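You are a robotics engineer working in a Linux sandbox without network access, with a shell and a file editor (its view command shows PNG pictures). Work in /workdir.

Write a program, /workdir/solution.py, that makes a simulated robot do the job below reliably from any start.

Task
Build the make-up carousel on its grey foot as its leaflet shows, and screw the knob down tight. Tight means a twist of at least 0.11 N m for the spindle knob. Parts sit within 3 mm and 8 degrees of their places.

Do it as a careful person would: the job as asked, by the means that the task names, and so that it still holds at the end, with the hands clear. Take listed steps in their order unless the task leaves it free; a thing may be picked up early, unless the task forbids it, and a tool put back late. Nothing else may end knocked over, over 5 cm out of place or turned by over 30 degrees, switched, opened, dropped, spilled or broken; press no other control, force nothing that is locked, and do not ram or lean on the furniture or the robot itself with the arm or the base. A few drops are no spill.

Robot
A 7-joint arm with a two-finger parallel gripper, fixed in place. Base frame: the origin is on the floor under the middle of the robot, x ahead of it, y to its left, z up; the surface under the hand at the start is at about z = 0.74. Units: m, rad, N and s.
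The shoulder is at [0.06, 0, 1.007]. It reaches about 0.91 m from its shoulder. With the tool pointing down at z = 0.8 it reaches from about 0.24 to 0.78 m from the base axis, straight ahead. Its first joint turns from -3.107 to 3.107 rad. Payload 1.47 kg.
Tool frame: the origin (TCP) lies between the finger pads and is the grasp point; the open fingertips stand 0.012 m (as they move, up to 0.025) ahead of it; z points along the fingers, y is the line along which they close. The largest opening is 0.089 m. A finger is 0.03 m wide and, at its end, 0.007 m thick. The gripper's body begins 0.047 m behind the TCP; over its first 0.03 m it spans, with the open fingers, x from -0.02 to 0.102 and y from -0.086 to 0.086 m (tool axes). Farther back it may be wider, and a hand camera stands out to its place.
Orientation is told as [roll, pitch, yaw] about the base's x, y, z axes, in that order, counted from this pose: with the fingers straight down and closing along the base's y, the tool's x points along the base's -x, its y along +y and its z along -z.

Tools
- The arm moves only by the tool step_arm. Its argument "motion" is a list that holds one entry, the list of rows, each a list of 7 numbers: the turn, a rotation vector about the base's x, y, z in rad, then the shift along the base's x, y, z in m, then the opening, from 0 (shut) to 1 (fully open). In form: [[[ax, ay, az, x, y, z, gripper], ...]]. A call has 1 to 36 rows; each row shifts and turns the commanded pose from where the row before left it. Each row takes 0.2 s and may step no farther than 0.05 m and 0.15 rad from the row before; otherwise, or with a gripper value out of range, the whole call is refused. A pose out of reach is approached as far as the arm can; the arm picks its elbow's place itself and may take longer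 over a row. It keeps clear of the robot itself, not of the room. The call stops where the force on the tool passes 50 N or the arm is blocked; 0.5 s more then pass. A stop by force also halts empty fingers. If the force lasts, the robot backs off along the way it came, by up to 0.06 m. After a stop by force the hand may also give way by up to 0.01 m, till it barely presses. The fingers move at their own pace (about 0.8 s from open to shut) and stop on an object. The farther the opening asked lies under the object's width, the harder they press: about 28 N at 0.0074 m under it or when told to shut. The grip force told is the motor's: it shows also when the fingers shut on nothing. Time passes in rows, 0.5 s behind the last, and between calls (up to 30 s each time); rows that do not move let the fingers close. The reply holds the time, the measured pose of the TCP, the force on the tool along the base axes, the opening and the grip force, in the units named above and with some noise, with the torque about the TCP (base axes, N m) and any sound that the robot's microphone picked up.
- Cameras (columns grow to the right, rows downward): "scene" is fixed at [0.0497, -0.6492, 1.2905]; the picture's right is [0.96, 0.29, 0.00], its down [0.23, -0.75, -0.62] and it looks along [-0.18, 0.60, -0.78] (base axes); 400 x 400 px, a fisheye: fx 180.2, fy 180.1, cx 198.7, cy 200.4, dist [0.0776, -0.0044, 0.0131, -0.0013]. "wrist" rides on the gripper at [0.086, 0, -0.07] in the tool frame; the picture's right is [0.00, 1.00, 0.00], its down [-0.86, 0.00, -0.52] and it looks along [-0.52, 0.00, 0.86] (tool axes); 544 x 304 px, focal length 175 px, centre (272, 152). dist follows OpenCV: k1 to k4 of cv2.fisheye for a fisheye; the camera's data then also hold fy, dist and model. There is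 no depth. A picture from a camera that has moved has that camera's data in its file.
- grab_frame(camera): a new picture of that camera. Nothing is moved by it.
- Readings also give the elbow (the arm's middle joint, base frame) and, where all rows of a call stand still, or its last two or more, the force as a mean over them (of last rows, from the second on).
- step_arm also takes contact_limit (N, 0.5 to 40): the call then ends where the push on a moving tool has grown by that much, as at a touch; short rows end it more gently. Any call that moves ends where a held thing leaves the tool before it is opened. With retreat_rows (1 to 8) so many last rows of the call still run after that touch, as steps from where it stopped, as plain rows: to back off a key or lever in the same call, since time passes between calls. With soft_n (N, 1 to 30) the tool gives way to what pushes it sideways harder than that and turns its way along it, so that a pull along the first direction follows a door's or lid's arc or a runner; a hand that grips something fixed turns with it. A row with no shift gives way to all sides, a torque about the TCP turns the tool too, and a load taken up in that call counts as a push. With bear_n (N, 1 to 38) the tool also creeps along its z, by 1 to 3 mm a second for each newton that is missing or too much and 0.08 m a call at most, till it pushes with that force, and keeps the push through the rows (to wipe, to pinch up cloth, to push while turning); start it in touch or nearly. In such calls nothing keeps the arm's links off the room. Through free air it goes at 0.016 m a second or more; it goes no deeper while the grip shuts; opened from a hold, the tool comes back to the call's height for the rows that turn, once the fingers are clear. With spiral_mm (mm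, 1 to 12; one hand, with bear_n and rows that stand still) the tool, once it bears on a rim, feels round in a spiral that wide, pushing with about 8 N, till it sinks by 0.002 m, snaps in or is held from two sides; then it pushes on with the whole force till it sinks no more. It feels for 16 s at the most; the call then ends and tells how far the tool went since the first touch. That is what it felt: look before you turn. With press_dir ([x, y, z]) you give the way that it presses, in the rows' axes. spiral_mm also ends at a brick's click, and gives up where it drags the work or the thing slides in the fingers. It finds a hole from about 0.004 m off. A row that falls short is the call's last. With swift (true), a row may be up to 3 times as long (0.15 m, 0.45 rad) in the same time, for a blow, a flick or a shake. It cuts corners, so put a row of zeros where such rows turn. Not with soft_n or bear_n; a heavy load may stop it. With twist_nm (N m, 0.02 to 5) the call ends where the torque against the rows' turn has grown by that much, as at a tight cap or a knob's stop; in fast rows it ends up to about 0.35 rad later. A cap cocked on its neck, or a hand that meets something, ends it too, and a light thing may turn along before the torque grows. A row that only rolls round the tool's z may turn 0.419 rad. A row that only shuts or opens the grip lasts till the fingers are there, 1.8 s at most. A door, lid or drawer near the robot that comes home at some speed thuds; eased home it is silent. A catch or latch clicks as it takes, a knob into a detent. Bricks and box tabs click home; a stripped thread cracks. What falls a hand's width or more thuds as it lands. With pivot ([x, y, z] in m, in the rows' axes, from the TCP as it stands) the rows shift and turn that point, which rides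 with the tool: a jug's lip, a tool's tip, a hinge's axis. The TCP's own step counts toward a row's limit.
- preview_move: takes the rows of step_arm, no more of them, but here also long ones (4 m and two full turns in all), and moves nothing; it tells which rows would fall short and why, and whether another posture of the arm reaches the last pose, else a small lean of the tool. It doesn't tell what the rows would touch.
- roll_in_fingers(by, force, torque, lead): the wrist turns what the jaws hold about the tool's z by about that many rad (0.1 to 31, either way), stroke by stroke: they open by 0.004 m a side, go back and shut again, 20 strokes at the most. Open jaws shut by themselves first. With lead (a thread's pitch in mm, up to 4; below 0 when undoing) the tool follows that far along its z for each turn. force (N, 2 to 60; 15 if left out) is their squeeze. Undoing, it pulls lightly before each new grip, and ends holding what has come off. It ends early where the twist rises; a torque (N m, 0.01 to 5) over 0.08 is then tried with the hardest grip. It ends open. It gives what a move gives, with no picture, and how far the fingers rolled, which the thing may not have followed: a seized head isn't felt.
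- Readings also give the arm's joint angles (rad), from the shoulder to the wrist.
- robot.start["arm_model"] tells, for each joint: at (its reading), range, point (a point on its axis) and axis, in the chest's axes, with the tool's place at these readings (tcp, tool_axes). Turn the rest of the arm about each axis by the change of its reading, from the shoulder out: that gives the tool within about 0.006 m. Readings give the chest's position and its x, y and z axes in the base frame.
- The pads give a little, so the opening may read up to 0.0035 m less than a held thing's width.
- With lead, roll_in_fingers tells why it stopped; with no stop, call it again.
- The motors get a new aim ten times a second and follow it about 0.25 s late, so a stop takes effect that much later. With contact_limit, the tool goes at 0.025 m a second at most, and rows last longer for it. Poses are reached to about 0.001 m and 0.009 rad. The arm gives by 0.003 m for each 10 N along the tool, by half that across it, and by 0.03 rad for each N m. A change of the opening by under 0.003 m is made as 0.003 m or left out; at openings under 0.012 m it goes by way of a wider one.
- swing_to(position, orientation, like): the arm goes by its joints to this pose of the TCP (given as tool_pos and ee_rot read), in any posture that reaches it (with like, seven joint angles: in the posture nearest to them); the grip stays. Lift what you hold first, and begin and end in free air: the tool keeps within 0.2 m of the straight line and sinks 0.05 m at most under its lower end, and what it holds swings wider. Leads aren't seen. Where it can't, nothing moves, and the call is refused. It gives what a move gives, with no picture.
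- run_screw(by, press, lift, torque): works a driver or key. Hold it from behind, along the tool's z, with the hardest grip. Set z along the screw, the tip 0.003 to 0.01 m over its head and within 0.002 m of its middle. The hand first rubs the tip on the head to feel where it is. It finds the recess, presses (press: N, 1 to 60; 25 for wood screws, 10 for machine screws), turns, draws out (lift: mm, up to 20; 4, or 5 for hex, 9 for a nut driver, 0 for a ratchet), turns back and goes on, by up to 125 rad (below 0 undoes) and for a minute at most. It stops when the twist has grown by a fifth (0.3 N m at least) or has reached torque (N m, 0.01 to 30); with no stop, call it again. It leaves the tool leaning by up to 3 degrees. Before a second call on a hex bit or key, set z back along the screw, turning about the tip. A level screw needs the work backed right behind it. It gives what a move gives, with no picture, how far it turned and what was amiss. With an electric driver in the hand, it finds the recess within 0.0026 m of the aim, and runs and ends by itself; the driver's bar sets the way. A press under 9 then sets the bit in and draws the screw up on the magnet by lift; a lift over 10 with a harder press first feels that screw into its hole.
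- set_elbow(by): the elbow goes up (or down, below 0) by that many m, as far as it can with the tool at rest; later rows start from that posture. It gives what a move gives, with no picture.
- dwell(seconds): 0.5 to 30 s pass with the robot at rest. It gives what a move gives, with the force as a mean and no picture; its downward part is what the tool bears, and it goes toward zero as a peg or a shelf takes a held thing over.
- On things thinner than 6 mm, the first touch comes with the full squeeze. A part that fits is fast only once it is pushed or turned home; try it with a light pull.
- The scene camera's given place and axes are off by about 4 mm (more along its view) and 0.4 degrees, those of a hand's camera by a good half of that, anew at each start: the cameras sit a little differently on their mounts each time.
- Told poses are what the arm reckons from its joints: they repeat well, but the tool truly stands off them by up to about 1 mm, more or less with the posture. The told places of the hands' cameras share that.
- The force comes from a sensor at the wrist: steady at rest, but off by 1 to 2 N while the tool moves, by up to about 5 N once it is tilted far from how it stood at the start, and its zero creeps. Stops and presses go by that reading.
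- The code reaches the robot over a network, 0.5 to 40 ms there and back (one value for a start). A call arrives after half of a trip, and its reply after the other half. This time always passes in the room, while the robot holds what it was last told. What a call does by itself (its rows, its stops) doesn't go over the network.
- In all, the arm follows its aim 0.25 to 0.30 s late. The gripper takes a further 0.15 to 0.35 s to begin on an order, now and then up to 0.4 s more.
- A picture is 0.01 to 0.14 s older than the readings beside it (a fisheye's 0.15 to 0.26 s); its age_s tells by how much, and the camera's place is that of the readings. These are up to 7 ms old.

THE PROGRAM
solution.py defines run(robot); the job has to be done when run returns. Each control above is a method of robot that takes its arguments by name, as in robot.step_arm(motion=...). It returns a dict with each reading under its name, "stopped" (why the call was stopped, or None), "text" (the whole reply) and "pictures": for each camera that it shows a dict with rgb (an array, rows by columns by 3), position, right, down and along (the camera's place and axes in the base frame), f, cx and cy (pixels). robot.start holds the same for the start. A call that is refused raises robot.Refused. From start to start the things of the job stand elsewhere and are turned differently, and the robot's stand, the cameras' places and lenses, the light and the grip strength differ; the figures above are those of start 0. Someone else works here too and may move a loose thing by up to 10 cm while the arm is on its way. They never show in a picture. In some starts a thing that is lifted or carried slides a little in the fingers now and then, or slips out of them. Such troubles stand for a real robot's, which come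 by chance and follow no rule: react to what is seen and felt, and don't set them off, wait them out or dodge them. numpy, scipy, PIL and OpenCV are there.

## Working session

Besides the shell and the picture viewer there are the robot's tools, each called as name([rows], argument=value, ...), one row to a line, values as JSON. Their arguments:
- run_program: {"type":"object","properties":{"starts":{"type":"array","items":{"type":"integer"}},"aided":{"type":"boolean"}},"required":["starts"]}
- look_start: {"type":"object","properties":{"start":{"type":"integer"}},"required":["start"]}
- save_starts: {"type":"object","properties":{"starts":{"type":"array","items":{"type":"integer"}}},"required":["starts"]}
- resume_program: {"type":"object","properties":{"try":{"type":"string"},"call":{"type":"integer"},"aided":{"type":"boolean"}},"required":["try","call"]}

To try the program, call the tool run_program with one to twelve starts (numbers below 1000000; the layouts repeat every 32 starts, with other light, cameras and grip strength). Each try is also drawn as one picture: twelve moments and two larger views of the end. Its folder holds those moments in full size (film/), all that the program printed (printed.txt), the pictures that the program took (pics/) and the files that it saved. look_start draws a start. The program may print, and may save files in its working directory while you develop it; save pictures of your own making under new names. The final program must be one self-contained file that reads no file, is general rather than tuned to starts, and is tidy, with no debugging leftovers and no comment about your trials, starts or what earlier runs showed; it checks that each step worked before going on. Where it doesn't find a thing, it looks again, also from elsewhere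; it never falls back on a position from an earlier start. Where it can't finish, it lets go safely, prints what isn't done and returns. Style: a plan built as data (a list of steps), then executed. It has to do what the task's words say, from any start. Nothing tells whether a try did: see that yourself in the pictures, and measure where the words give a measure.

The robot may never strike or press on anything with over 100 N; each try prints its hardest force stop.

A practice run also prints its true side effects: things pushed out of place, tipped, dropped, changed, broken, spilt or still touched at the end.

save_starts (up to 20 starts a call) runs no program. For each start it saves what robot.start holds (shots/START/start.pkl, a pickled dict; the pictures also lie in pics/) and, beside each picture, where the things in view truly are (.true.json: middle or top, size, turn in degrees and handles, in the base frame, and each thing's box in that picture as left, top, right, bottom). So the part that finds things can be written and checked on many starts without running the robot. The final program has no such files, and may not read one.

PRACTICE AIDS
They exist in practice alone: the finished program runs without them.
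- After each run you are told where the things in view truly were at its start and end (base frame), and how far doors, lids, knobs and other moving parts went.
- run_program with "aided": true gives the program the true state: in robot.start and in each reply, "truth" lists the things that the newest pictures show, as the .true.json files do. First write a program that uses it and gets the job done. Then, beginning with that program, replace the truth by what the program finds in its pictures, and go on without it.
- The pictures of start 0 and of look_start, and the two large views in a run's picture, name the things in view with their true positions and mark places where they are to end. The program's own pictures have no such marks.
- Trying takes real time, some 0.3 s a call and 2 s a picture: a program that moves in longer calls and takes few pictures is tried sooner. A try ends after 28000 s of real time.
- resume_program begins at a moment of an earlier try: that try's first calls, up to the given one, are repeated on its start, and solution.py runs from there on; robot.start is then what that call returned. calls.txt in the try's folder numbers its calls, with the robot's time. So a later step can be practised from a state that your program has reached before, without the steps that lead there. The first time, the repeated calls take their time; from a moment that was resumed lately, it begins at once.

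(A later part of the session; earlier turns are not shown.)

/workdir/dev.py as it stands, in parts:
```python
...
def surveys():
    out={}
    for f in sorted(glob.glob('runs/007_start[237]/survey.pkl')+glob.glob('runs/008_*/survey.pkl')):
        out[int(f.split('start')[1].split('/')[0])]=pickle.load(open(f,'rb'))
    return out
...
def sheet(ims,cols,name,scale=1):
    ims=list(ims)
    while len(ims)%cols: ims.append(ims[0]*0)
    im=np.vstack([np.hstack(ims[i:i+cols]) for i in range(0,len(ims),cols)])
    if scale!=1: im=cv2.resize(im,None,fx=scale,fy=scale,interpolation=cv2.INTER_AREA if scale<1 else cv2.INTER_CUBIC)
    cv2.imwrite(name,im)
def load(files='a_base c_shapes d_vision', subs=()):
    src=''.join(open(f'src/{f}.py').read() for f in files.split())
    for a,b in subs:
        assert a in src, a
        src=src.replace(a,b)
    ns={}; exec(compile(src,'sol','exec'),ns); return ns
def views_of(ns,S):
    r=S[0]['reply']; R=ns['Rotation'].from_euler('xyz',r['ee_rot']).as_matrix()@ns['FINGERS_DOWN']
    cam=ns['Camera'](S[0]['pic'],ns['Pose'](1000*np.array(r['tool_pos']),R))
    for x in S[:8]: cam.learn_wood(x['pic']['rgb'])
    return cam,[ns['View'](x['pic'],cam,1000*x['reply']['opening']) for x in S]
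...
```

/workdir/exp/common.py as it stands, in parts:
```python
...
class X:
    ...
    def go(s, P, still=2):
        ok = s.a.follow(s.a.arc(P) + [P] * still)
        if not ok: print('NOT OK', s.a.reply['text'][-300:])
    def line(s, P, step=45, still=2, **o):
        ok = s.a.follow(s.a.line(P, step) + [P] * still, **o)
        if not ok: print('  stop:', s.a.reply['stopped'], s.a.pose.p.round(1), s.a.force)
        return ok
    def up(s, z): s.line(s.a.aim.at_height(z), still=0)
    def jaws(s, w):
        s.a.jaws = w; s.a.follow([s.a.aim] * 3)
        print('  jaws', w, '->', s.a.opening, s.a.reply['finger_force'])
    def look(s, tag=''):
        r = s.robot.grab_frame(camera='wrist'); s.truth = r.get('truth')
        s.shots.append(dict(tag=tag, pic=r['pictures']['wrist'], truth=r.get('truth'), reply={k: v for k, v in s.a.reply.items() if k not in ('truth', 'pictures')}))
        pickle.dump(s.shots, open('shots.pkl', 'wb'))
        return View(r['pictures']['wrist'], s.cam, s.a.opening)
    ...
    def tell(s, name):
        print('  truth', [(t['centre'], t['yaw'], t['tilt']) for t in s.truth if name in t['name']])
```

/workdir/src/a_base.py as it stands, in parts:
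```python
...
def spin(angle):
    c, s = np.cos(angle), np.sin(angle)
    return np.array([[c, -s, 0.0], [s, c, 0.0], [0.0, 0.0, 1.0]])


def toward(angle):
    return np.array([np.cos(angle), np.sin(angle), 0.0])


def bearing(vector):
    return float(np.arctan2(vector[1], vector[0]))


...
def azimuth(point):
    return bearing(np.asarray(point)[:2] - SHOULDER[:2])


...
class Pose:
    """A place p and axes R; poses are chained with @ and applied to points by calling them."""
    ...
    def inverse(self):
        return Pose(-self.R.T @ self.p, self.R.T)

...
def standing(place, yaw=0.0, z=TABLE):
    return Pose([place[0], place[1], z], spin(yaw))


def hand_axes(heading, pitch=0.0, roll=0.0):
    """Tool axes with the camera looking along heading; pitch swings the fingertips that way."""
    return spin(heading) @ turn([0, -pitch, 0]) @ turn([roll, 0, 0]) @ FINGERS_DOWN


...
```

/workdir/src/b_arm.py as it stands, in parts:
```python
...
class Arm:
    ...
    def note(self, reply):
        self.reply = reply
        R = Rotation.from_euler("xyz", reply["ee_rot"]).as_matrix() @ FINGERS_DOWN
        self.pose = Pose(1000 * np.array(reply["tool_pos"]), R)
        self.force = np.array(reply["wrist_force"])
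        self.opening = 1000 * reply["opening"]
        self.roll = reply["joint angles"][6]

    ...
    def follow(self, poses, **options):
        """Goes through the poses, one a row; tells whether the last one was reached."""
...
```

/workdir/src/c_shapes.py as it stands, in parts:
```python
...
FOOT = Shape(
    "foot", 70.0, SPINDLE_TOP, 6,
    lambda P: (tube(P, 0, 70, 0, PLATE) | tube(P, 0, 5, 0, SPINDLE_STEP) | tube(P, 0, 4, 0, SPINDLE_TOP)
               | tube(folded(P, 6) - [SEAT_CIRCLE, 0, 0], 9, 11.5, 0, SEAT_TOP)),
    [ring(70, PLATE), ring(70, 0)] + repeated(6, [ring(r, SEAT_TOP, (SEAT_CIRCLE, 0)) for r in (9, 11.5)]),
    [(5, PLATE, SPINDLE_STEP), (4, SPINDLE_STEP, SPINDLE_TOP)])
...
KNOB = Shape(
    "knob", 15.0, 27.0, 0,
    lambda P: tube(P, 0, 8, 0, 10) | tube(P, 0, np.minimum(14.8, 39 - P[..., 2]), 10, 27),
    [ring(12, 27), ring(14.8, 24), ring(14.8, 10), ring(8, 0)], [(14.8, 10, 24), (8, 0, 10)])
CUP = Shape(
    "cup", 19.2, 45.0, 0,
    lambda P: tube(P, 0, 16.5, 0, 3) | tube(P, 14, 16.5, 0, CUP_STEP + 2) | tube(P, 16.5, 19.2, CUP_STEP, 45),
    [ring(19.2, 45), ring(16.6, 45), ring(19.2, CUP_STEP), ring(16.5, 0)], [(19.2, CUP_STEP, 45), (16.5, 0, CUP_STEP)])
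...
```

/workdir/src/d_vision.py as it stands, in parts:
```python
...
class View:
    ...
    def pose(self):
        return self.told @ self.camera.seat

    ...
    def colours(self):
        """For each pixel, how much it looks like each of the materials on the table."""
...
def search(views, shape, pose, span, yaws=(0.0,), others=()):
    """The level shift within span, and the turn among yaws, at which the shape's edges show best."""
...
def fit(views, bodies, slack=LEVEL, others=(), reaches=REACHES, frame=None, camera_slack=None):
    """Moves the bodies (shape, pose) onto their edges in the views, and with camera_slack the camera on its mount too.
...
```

View /workdir/v/a.png

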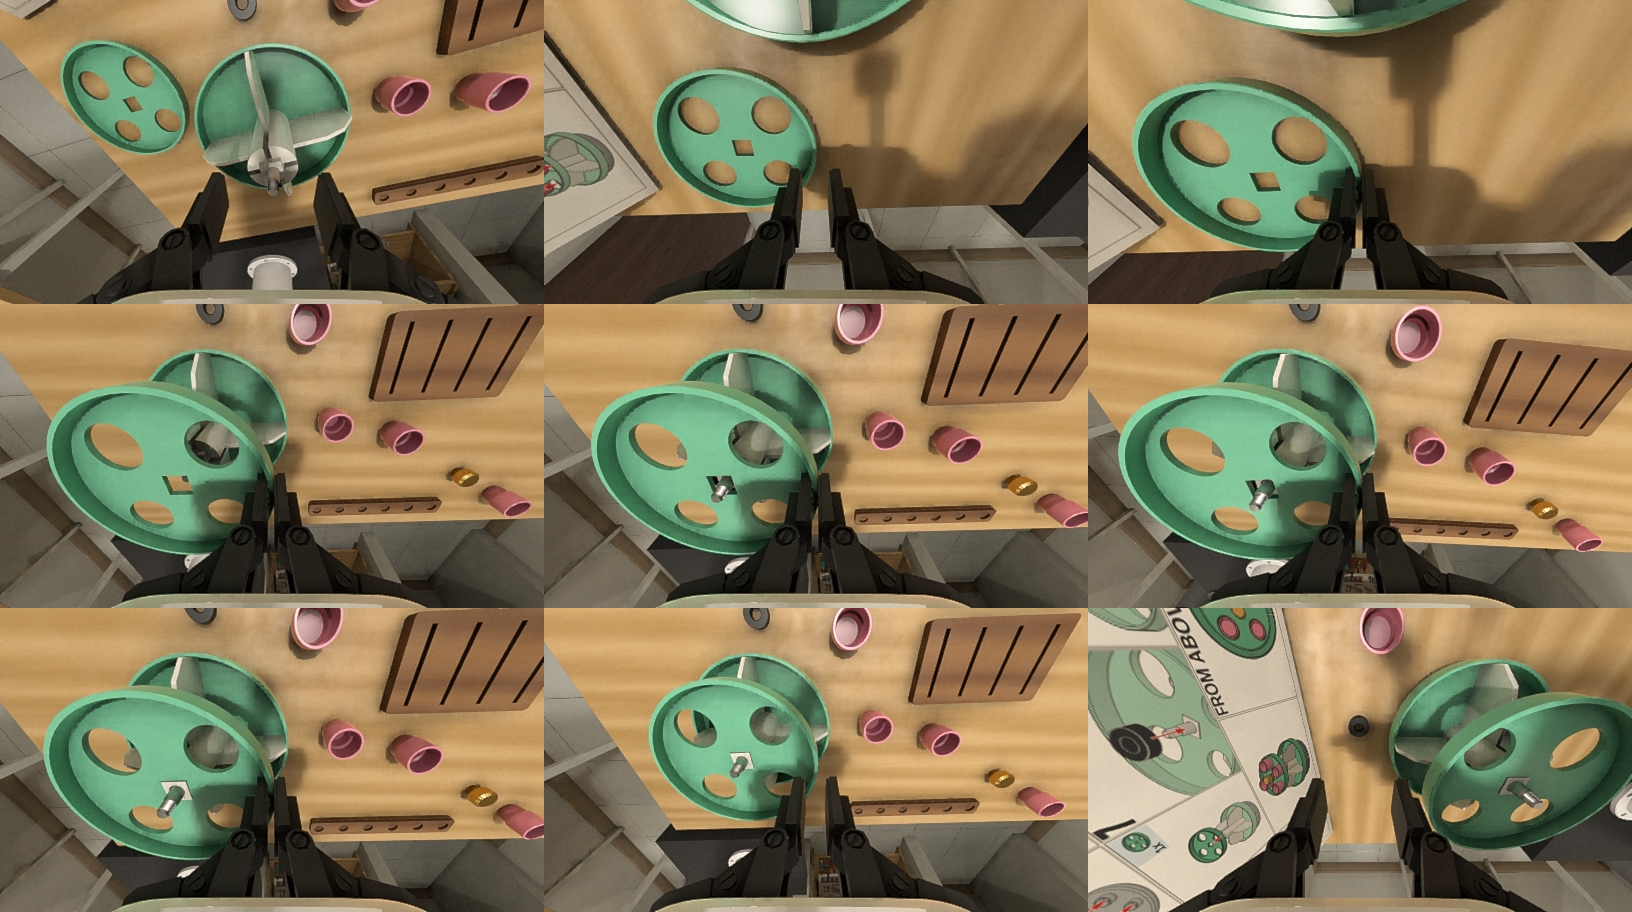

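```bash
cd /workdir && cat > exp/e9.py <<'E'

def run(robot):
    np.set_printoptions(suppress=True, precision=2)
    x = X(robot); a = x.a
    F = standing((450.8, -114), -3.1243); az = azimuth(F.p)
    x.up(960)
    K = standing((335, -499)); a.jaws = 50; R = hand_axes(np.pi * 1.25)
    x.go(Pose([*K.p[:2], 930], R)); x.line(Pose([*K.p[:2], 820], R)); v = x.look('knob')
    (K,), q = fit([v], [(KNOB, search([v], KNOB, K, 3))]); print('knob', K.p, q)
    x.line(Pose([*K.p[:2], 740 + 10 + 24], R), step=4, contact_limit=5); x.jaws(20); v = x.look('shut')
    (K,), q = fit([v], [(KNOB, K)]); print('knob', K.p, q); G = a.pose.inverse() @ K; print(G.p)
    x.up(950); R = hand_axes(az + np.pi)
    def tool(z): return Pose(np.r_[F.p[:2], 740 + z] - R @ G.p, R)
    def where(): return (a.pose @ G).p - F.p
    x.go(tool(160)); x.line(tool(148)); f0 = a.force; x.look('hover')
    ok = x.line(tool(128), step=1, contact_limit=5); print('   at', where(), a.force - f0); x.look('low'); x.tell('knob')
    for n in range(3):
        r = robot.roll_in_fingers(by=12, force=20, torque=0.16, lead=1.25); a.note(r); print(r['text']); print('   at', where()); x.look('rolled'); x.tell('knob'); x.tell('foot')
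        print({k: v for k, v in r.items() if k not in ('text', 'truth', 'pictures', 'joint angles', 'elbow')})
E
cat src/a_base.py src/b_arm.py src/c_shapes.py src/d_vision.py exp/common.py exp/e9.py | sed "s/print('  stop:', s.a.reply\['stopped'\],/print('  stop:', s.a.reply['stopped'][:50],/" > solution.py
```

```text
(no output)
```

resume_program(try="016_start0", call=236, aided=true)

```text
start 0: the program ran to its end; ended at 592 s after 20 calls; force stops 0; side effects: none; picture: runs/017_start0/film.png
truly, at the start (base frame, m): carousel foot middle [0.451, -0.114, 0.812], turned -179.0 degrees; turntable dish middle [0.329, 0.072, 0.752], turned -173.0 degrees; grooved column middle [0.469, -0.54, 0.785], turned 91.0 degrees; dish divider middle [0.515, -0.335, 0.775], turned -180.0 degrees; dish divider middle [0.515, -0.375, 0.775], turned -180.0 degrees; dish divider middle [0.515, -0.415, 0.775], turned -180.0 degrees; dish divider middle [0.515, -0.455, 0.775], turned -180.0 degrees; cup deck middle [0.519, 0.053, 0.748], turned -92.0 degrees; brush cup middle [0.445, -0.262, 0.762], turned -164.0 degrees; brush cup middle [0.286, -0.587, 0.762], turned 48.0 degrees; brush cup middle [0.554, -0.221, 0.762], turned 180.0 degrees; brush cup middle [0.421, -0.358, 0.762], turned -134.0 degrees; bearing ball middle [0.294, -0.1, 0.748], turned -92.0 degrees; bearing ball middle [0.389, -0.462, 0.748], turned -108.0 degrees; bearing ball middle [0.29, -0.155, 0.748], turned -34.0 degrees; bearing ball middle [0.368, -0.405, 0.748], turned 172.0 degrees
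truly, at the end (base frame, m): carousel foot middle [0.451, -0.114, 0.812], turned -179.0 degrees; turntable dish middle [0.451, -0.114, 0.78], turned -172.0 degrees; grooved column middle [0.452, -0.114, 0.817], turned 0.0 degrees; dish divider middle [0.406, -0.114, 0.802], turned -179.0 degrees; dish divider middle [0.452, -0.159, 0.802], turned -90.0 degrees; dish divider middle [0.497, -0.114, 0.802], turned -1.0 degrees; cup deck middle [0.452, -0.114, 0.865], turned 0.0 degrees; brush cup middle [0.445, -0.262, 0.762], turned -164.0 degrees; brush cup middle [0.286, -0.587, 0.762], turned 48.0 degrees; brush cup middle [0.554, -0.221, 0.762], turned 180.0 degrees; brush cup middle [0.421, -0.358, 0.762], turned -134.0 degrees; spindle collar middle [0.574, -0.119, 0.745], turned -163.0 degrees; spindle knob middle [0.451, -0.114, 0.888], turned 5.0 degrees; carousel leaflet middle [0.736, -0.101, 0.873], turned -86.0 degrees; divider block middle [0.515, -0.393, 0.748], turned -90.0 degrees; ball block middle [0.26, -0.37, 0.746], turned -90.0 degrees
st axes: [[1.0, 0.0, 0.0], [0.0, 1.0, 0.0], [0.0, 0.0, 1.0]]
fingers rolled: 12.008
strokes: 5
   at [  2.47  -0.43 138.41]
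  truth [([0.451, -0.114, 0.893], -58.0, 0)]
  truth [([0.451, -0.114, 0.812], -179.0, 0)]
{'stopped': None, 'clock': 490.3, 'tool_pos': [0.4515, -0.1141, 0.9128], 'ee_rot': [-0.009, 0.002, 0.283], 'wrist_force': [0.4, -0.3, 0.4], 'mean force': [0.21, -0.31, 0.3], 'torque': [0.05, 0.05, -0.01], 'opening': 0.0436, 'finger_force': 0.1, 'chest position': [-0.0, 0.0001, 1.007], 'chest axes': [[1.0, 0.0, 0.0], [0.0, 1.0, 0.0], [0.0, 0.0, 1.0]], 'fingers rolled': 12.008, 'strokes': 5}
clock: 540.4
tool_pos: [0.4518, -0.1142, 0.9103]
ee_rot: [0.012, 0.014, 0.845]
wrist_force: [0.2, -0.3, 0.4]
mean force: [0.16, -0.28, 0.44]
torque: [0.04, 0.02, -0.01]
opening: 0.0436
finger_force: 0.1
joint angles: [-0.18, -0.122, -0.098, 2.342, -0.023, 0.935, 2.033]
elbow: [0.0749, -0.008, 1.3041]
chest position: [-0.0, 0.0001, 1.007]
chest axes: [[1.0, 0.0, 0.0], [0.0, 1.0, 0.0], [0.0, 0.0, 1.0]]
fingers rolled: 12.008
strokes: 5
   at [  1.86   0.63 135.88]
  truth [([0.451, -0.114, 0.89], -27.0, 0)]
  truth [([0.451, -0.114, 0.812], -179.0, 0)]
{'stopped': None, 'clock': 540.4, 'tool_pos': [0.4518, -0.1142, 0.9103], 'ee_rot': [0.012, 0.014, 0.845], 'wrist_force': [0.2, -0.3, 0.4], 'mean force': [0.16, -0.28, 0.44], 'torque': [0.04, 0.02, -0.01], 'opening': 0.0436, 'finger_force': 0.1, 'chest position': [-0.0, 0.0001, 1.007], 'chest axes': [[1.0, 0.0, 0.0], [0.0, 1.0, 0.0], [0.0, 0.0, 1.0]], 'fingers rolled': 12.008, 'strokes': 5}
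clock: 591.7
tool_pos: [0.4516, -0.1144, 0.9071]
ee_rot: [0.009, 0.006, 1.41]
wrist_force: [0.3, -0.1, 0.5]
mean force: [0.01, -0.13, 0.41]
torque: [0.0, 0.03, 0.0]
opening: 0.0422
finger_force: 0.1
joint angles: [-0.195, -0.122, -0.084, 2.356, -0.021, 0.916, 1.464]
elbow: [0.075, -0.0069, 1.3039]
chest position: [-0.0, 0.0001, 1.007]
chest axes: [[1.0, 0.0, 0.0], [0.0, 1.0, 0.0], [0.0, 0.0, 1.0]]
fingers rolled: 12.008
strokes: 5
   at [  1.22   1.02 132.69]
  truth [([0.451, -0.114, 0.888], 5.0, 0)]
  truth [([0.451, -0.114, 0.812], -179.0, 0)]
{'stopped': None, 'clock': 591.7, 'tool_pos': [0.4516, -0.1144, 0.9071], 'ee_rot': [0.009, 0.006, 1.41], 'wrist_force': [0.3, -0.1, 0.5], 'mean force': [0.01, -0.13, 0.41], 'torque': [0.0, 0.03, 0.0], 'opening': 0.0422, 'finger_force': 0.1, 'chest position': [-0.0, 0.0001, 1.007], 'chest axes': [[1.0, 0.0, 0.0], [0.0, 1.0, 0.0], [0.0, 0.0, 1.0]], 'fingers rolled': 12.008, 'strokes': 5}
```

```bash
cd /workdir && cat runs/017_start0/printed.txt | cut -c1-700 | head -24; tail -12 runs/017_start0/calls.txt;  python - <<'E'
from dev import *
S=pickle.load(open('runs/017_start0/shots.pkl','rb'))
sheet([S[i]['pic']['rgb'][100:280,180:360,::-1] for i in range(len(S))],4,'v/a.png',2.2)
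E
```

```text
knob [ 334.54 -499.58  740.  ] [0.45]
  jaws 20 -> 29.0 23.5
knob [ 333.68 -499.15  740.  ] [0.43]
[-1.67 -0.5  34.4 ]
  stop: stopped in row 9: the force on the tool changed by [ 452.5 -114.4  915.5] [-1.2  0.8  0.9]
   at [  0.19   0.63 141.11] [-1.5  1.   0.8]
  truth [([0.451, -0.114, 0.895], -90.0, 0)]
clock: 490.3
tool_pos: [0.4515, -0.1141, 0.9128]
ee_rot: [-0.009, 0.002, 0.283]
wrist_force: [0.4, -0.3, 0.4]
mean force: [0.21, -0.31, 0.3]
torque: [0.05, 0.05, -0.01]
opening: 0.0436
finger_force: 0.1
joint angles: [-0.019, -0.145, -0.255, 2.358, -0.056, 0.92, 2.623]
elbow: [0.0681, -0.013, 1.304]
chest position: [-0.0, 0.0001, 1.007]
chest axes: [[1.0, 0.0, 0.0], [0.0, 1.0, 0.0], [0.0, 0.0, 1.0]]
fingers rolled: 12.008
strokes: 5
   at [  2.47  -0.43 138.41]
  truth [([0.451, -0.114, 0.893], -58.0, 0)]
  truth [([0.451, -0.114, 0.812], -179.0, 0)]
245 442.1 s step_arm
246 445.2 s step_arm
247 446.3 s step_arm
248 446.3 s grab_frame
249 448.6 s step_arm
250 448.7 s grab_frame
251 490.3 s roll_in_fingers
252 490.3 s grab_frame
253 540.4 s roll_in_fingers
254 540.5 s grab_frame
255 591.7 s roll_in_fingers
256 591.7 s grab_frame
```

View /workdir/v/a.png

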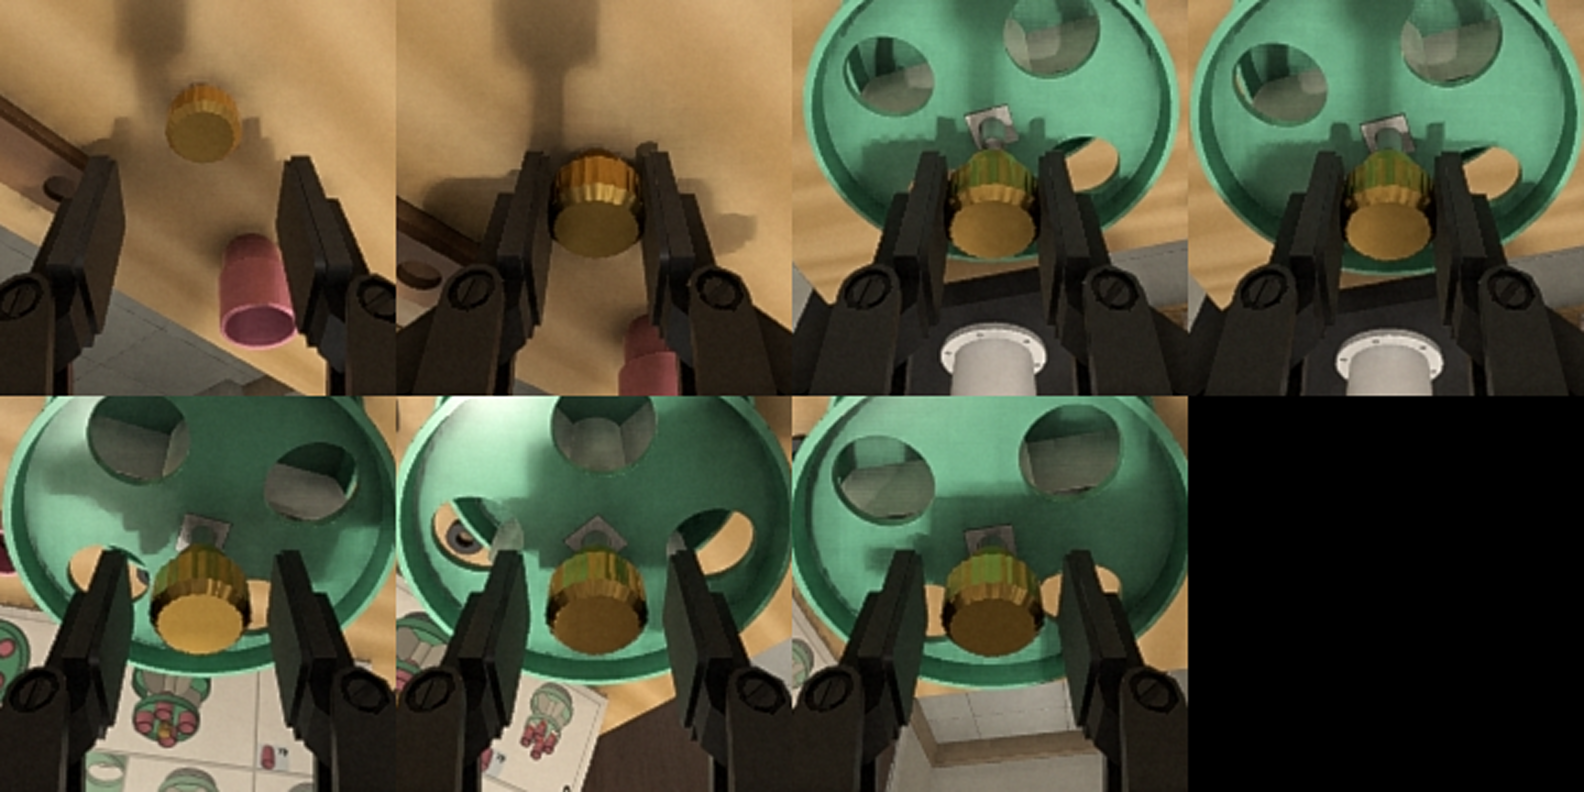

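```bash
cd /workdir && cat > exp/e10.py <<'E'

def run(robot):
    np.set_printoptions(suppress=True, precision=2)
    x = X(robot); a = x.a; a.jaws = 43
    F = standing((450.8, -114), -3.1243); az = azimuth(F.p)
    for n in range(2):
        r = robot.roll_in_fingers(by=14, force=20, torque=0.16, lead=1.25); a.note(r); a.aim = a.pose; x.look('rolled'); x.tell('knob'); x.tell('foot')
        print({k: v for k, v in r.items() if k not in ('text', 'truth', 'pictures', 'joint angles', 'elbow', 'chest axes', 'chest position')})
        if r['stopped']: print(r['text'][-400:]); break
    x.jaws(0); print(a.reply['torque'])
    for n in range(8):
        a.follow([Pose(a.aim.p, spin(-0.01 * k) @ a.aim.R) for k in (1, 2, 3, 3, 3)]); print(n, a.reply['torque'], a.reply['ee_rot'][2], a.reply.get('stopped'))
        if abs(a.reply['torque'][2]) > 0.25: break
    x.look('tight'); x.tell('knob'); x.tell('foot')
    x.jaws(44); x.up(960)
    for n, c in enumerate([(445, -262), (421, -358), (286, -587)]):
        K = standing(c); a.jaws = 56; R = hand_axes(np.pi * 0.9)
        x.go(Pose([*K.p[:2], 960], R)); x.line(Pose([*K.p[:2], 840], R)); v = x.look('cup')
        (K,), q = fit([v], [(CUP, search([v], CUP, K, 3))]); print('cup', K.p, q)
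        x.line(Pose([*K.p[:2], 740 + 28 + 24], R), step=4, contact_limit=5); x.jaws(34); v = x.look('shut')
        (K,), q = fit([v], [(CUP, K)]); print('cup', K.p, q); G = a.pose.inverse() @ K; print(G.p)
        x.up(980); d = toward(np.pi / 4 + n * np.pi / 2 + np.pi); R = hand_axes(bearing(-d)); S = np.r_[451.5, -114, 740] + 44 * d
        def tool(z, off=0): return Pose(S + [off, 0, z] - R @ G.p, R)
        def where(): return (a.pose @ G).p - S
        x.go(tool(170)); x.line(tool(126, n)); f0 = a.force; x.look('hover')
        ok = x.line(tool(95, n), step=1.5, contact_limit=5); print('   at', where(), a.force - f0); x.jaws(48); x.up(980); x.look('low'); x.tell('cup')
E
cat src/a_base.py src/b_arm.py src/c_shapes.py src/d_vision.py exp/common.py exp/e10.py | sed "s/print('  stop:', s.a.reply\['stopped'\],/print('  stop:', s.a.reply['stopped'][:50],/" > solution.py
```

```text
(no output)
```

resume_program(try="017_start0", call=255, aided=true)

```text
start 0: the program ran to its end; ended at 700 s after 56 calls; force stops 0; side effects: none; picture: runs/018_start0/film.png
truly, at the start (base frame, m): carousel foot middle [0.451, -0.114, 0.812], turned -179.0 degrees; turntable dish middle [0.329, 0.072, 0.752], turned -173.0 degrees; grooved column middle [0.469, -0.54, 0.785], turned 91.0 degrees; dish divider middle [0.515, -0.335, 0.775], turned -180.0 degrees; dish divider middle [0.515, -0.375, 0.775], turned -180.0 degrees; dish divider middle [0.515, -0.415, 0.775], turned -180.0 degrees; dish divider middle [0.515, -0.455, 0.775], turned -180.0 degrees; cup deck middle [0.519, 0.053, 0.748], turned -92.0 degrees; brush cup middle [0.445, -0.262, 0.762], turned -164.0 degrees; brush cup middle [0.286, -0.587, 0.762], turned 48.0 degrees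; brush cup middle [0.554, -0.221, 0.762], turned 180.0 degrees; brush cup middle [0.421, -0.358, 0.762], turned -134.0 degrees; bearing ball middle [0.294, -0.1, 0.748], turned -92.0 degrees; bearing ball middle [0.389, -0.462, 0.748], turned -108.0 degrees; bearing ball middle [0.29, -0.155, 0.748], turned -34.0 degrees; bearing ball middle [0.368, -0.405, 0.748], turned 172.0 degrees
truly, at the end (base frame, m): carousel foot middle [0.451, -0.113, 0.812], turned 175.0 degrees; turntable dish middle [0.451, -0.114, 0.78], turned -178.0 degrees; grooved column middle [0.451, -0.114, 0.817], turned -2.0 degrees; dish divider middle [0.454, -0.068, 0.802], turned 84.0 degrees; dish divider middle [0.406, -0.11, 0.802], turned 175.0 degrees; dish divider middle [0.447, -0.159, 0.802], turned -95.0 degrees; dish divider middle [0.496, -0.117, 0.802], turned -6.0 degrees; cup deck middle [0.45, -0.114, 0.865], turned -2.0 degrees; brush cup middle [0.419, -0.144, 0.864], turned 80.0 degrees; brush cup middle [0.483, -0.084, 0.864], turned 114.0 degrees; brush cup middle [0.554, -0.221, 0.762], turned 180.0 degrees; brush cup middle [0.478, -0.143, 0.875], turned -166.0 degrees; spindle collar middle [0.574, -0.119, 0.745], turned -163.0 degrees; spindle knob middle [0.451, -0.113, 0.888], turned -93.0 degrees; carousel leaflet middle [0.736, -0.101, 0.873], turned -86.0 degrees; divider block middle [0.515, -0.393, 0.748], turned -90.0 degrees
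 'the twist at the wrist rose to the torque asked for', 'clock': 615.6, 'tool_pos': [0.4508, -0.1136, 0.9067], 'ee_rot': [-0.01, -0.014, -2.284], 'wrist_force': [0.2, -0.1, 0.4], 'mean force': [0.21, -0.06, 0.41], 'torque': [0.02, 0.02, 0.0], 'opening': 0.0429, 'finger_force': 0.0, 'fingers rolled': 1.501, 'strokes': 3}
, -0.1, 0.4]
mean force: [0.21, -0.06, 0.41]
torque: [0.02, 0.02, 0.0]
opening: 0.0429
finger_force: 0.0
joint angles: [-0.058, -0.122, -0.218, 2.353, -0.042, 0.925, -1.105]
elbow: [0.075, -0.0119, 1.304]
chest position: [-0.0, 0.0001, 1.007]
chest axes: [[1.0, 0.0, 0.0], [0.0, 1.0, 0.0], [0.0, 0.0, 1.0]]
fingers rolled: 1.501
strokes: 3
stopped: the twist at the wrist rose to the torque asked for
  jaws 0 -> 29.0 28.0
[0.02, 0.03, 0.0]
0 [-0.01, 0.03, 0.17] -2.304 None
1 [0.01, -0.01, 0.16] -2.334 None
2 [0.02, 0.0, 0.16] -2.362 None
3 [-0.01, 0.0, 0.17] -2.391 None
4 [0.0, -0.2, 0.2] -2.422 None
5 [-0.03, 0.0, 0.19] -2.452 None
6 [0.05, -0.04, 0.55] -2.47 None
  truth [([0.451, -0.113, 0.888], -93.0, 0)]
  truth [([0.451, -0.113, 0.812], 175.0, 0)]
  jaws 44 -> 43.6 0.0
cup [ 444.86 -262.51  740.  ] [0.72]
  jaws 34 -> 37.3 18.2
cup [ 444.86 -261.92  740.  ] [0.61]
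[-0.31 -0.19 51.7 ]
  stop: stopped in row 18: the force on the tool changed b [ 419.7 -144.9  895. ] [0.1 0.  0.2]
   at [ -0.26   0.37 103.3 ] [-0.1 -0.3 -0.1]
  jaws 48 -> 48.5 0.2
  truth [([0.451, -0.113, 0.865], -1.0, 0), ([0.419, -0.144, 0.864], 81.0, 0), ([0.286, -0.587, 0.762], 48.0, 0), ([0.554, -0.221, 0.762], 180.0, 0), ([0.421, -0.358, 0.762], -134.0, 0)]
cup [ 420.84 -358.    740.  ] [0.7]
  jaws 34 -> 38.0 18.8
cup [ 420.72 -357.54  740.  ] [0.63]
[-0.76 -0.08 52.6 ]
  stop: stopped in row 19: the force on the tool changed b [ 485.9 -145.2  895.7] [0.6 0.1 1.3]
   at [  2.88   0.43 103.1 ] [0.6 0.1 0.9]
  jaws 48 -> 47.9 0.1
  truth [([0.454, -0.118, 0.869], 4.0, 17), ([0.424, -0.15, 0.868], 83.0, 17), ([0.286, -0.587, 0.762], 48.0, 0), ([0.554, -0.221, 0.762], 180.0, 0), ([0.485, -0.145, 0.867], -160.0, 0)]
cup [ 285.21 -586.83  740.  ] [0.74]
  jaws 34 -> 37.6 18.3
cup [ 285.31 -587.37  740.  ] [0.53]
[ 1.15  0.08 52.5 ]
  stop: stopped in row 15: the force on the tool changed b [482.5 -83.6 900.7] [0.5 0.6 0.5]
   at [  0.47   0.12 108.19] [0.3 0.4 0. ]
  jaws 48 -> 47.9 0.1
  truth [([0.45, -0.114, 0.865], -2.0, 0), ([0.419, -0.144, 0.864], 80.0, 0), ([0.483, -0.084, 0.864], 114.0, 0), ([0.554, -0.221, 0.762], 180.0, 0), ([0.478, -0.143, 0.875], -166.0, 16)]
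```

```bash
cd /workdir && cat runs/018_start0/printed.txt | cut -c1-600 | head -36
```

```text
  truth [([0.451, -0.113, 0.888], -84.0, 0)]
  truth [([0.451, -0.113, 0.812], 175.0, 0)]
{'stopped': 'the twist at the wrist rose to the torque asked for', 'clock': 615.6, 'tool_pos': [0.4508, -0.1136, 0.9067], 'ee_rot': [-0.01, -0.014, -2.284], 'wrist_force': [0.2, -0.1, 0.4], 'mean force': [0.21, -0.06, 0.41], 'torque': [0.02, 0.02, 0.0], 'opening': 0.0429, 'finger_force': 0.0, 'fingers rolled': 1.501, 'strokes': 3}
, -0.1, 0.4]
mean force: [0.21, -0.06, 0.41]
torque: [0.02, 0.02, 0.0]
opening: 0.0429
finger_force: 0.0
joint angles: [-0.058, -0.122, -0.218, 2.353, -0.042, 0.925, -1.105]
elbow: [0.075, -0.0119, 1.304]
chest position: [-0.0, 0.0001, 1.007]
chest axes: [[1.0, 0.0, 0.0], [0.0, 1.0, 0.0], [0.0, 0.0, 1.0]]
fingers rolled: 1.501
strokes: 3
stopped: the twist at the wrist rose to the torque asked for
  jaws 0 -> 29.0 28.0
[0.02, 0.03, 0.0]
0 [-0.01, 0.03, 0.17] -2.304 None
1 [0.01, -0.01, 0.16] -2.334 None
2 [0.02, 0.0, 0.16] -2.362 None
3 [-0.01, 0.0, 0.17] -2.391 None
4 [0.0, -0.2, 0.2] -2.422 None
5 [-0.03, 0.0, 0.19] -2.452 None
6 [0.05, -0.04, 0.55] -2.47 None
  truth [([0.451, -0.113, 0.888], -93.0, 0)]
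  truth [([0.451, -0.113, 0.812], 175.0, 0)]
  jaws 44 -> 43.6 0.0
cup [ 444.86 -262.51  740.  ] [0.72]
  jaws 34 -> 37.3 18.2
cup [ 444.86 -261.92  740.  ] [0.61]
[-0.31 -0.19 51.7 ]
  stop: stopped in row 18: the force on the tool changed b [ 419.7 -144.9  895. ] [0.1 0.  0.2]
   at [ -0.26   0.37 103.3 ] [-0.1 -0.3 -0.1]
  jaws 48 -> 48.5 0.2
  truth [([0.451, -0.113, 0.865], -1.0, 0), ([0.419, -0.144, 0.864], 81.0, 0), ([0.286, -0.587, 0.762], 48.0, 0), ([0.554, -0.221, 0.762], 180.0, 0), ([0.421, -0.358, 0.762], -134.0, 0)]
cup [ 420.84 -358.    740.  ] [0.7]
```

```bash
cd /workdir
cat > t5.py <<'E'
from dev import *
ns=load(); globals().update(ns)
SS=surveys(); ims=[]
pal=dict(wood=(60,140,200),brown=(20,50,100),green=(0,200,0),pink=(200,0,255),grey=(140,140,140),white=(255,255,255),black=(255,0,0),brass=(0,255,255))
for s,i in [(0,1),(4,1),(8,2),(12,1),(22,2),(25,1)]:
    cam,V=views_of(ns,SS[s]); v=V[i]; C=v.colours()
    im=np.zeros(v.rgb.shape)
    for k,c in pal.items(): im=im*(1-C[k][...,None])+C[k][...,None]*c
    st=np.uint8(np.clip((C['steel']+.1)*500,0,255))
    ims+=[v.rgb[...,::-1],np.uint8(im),cv2.cvtColor(st,cv2.COLOR_GRAY2BGR)]
sheet(ims,3,'v/a.png')
E
python t5.py
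```

```text
(no output)
```

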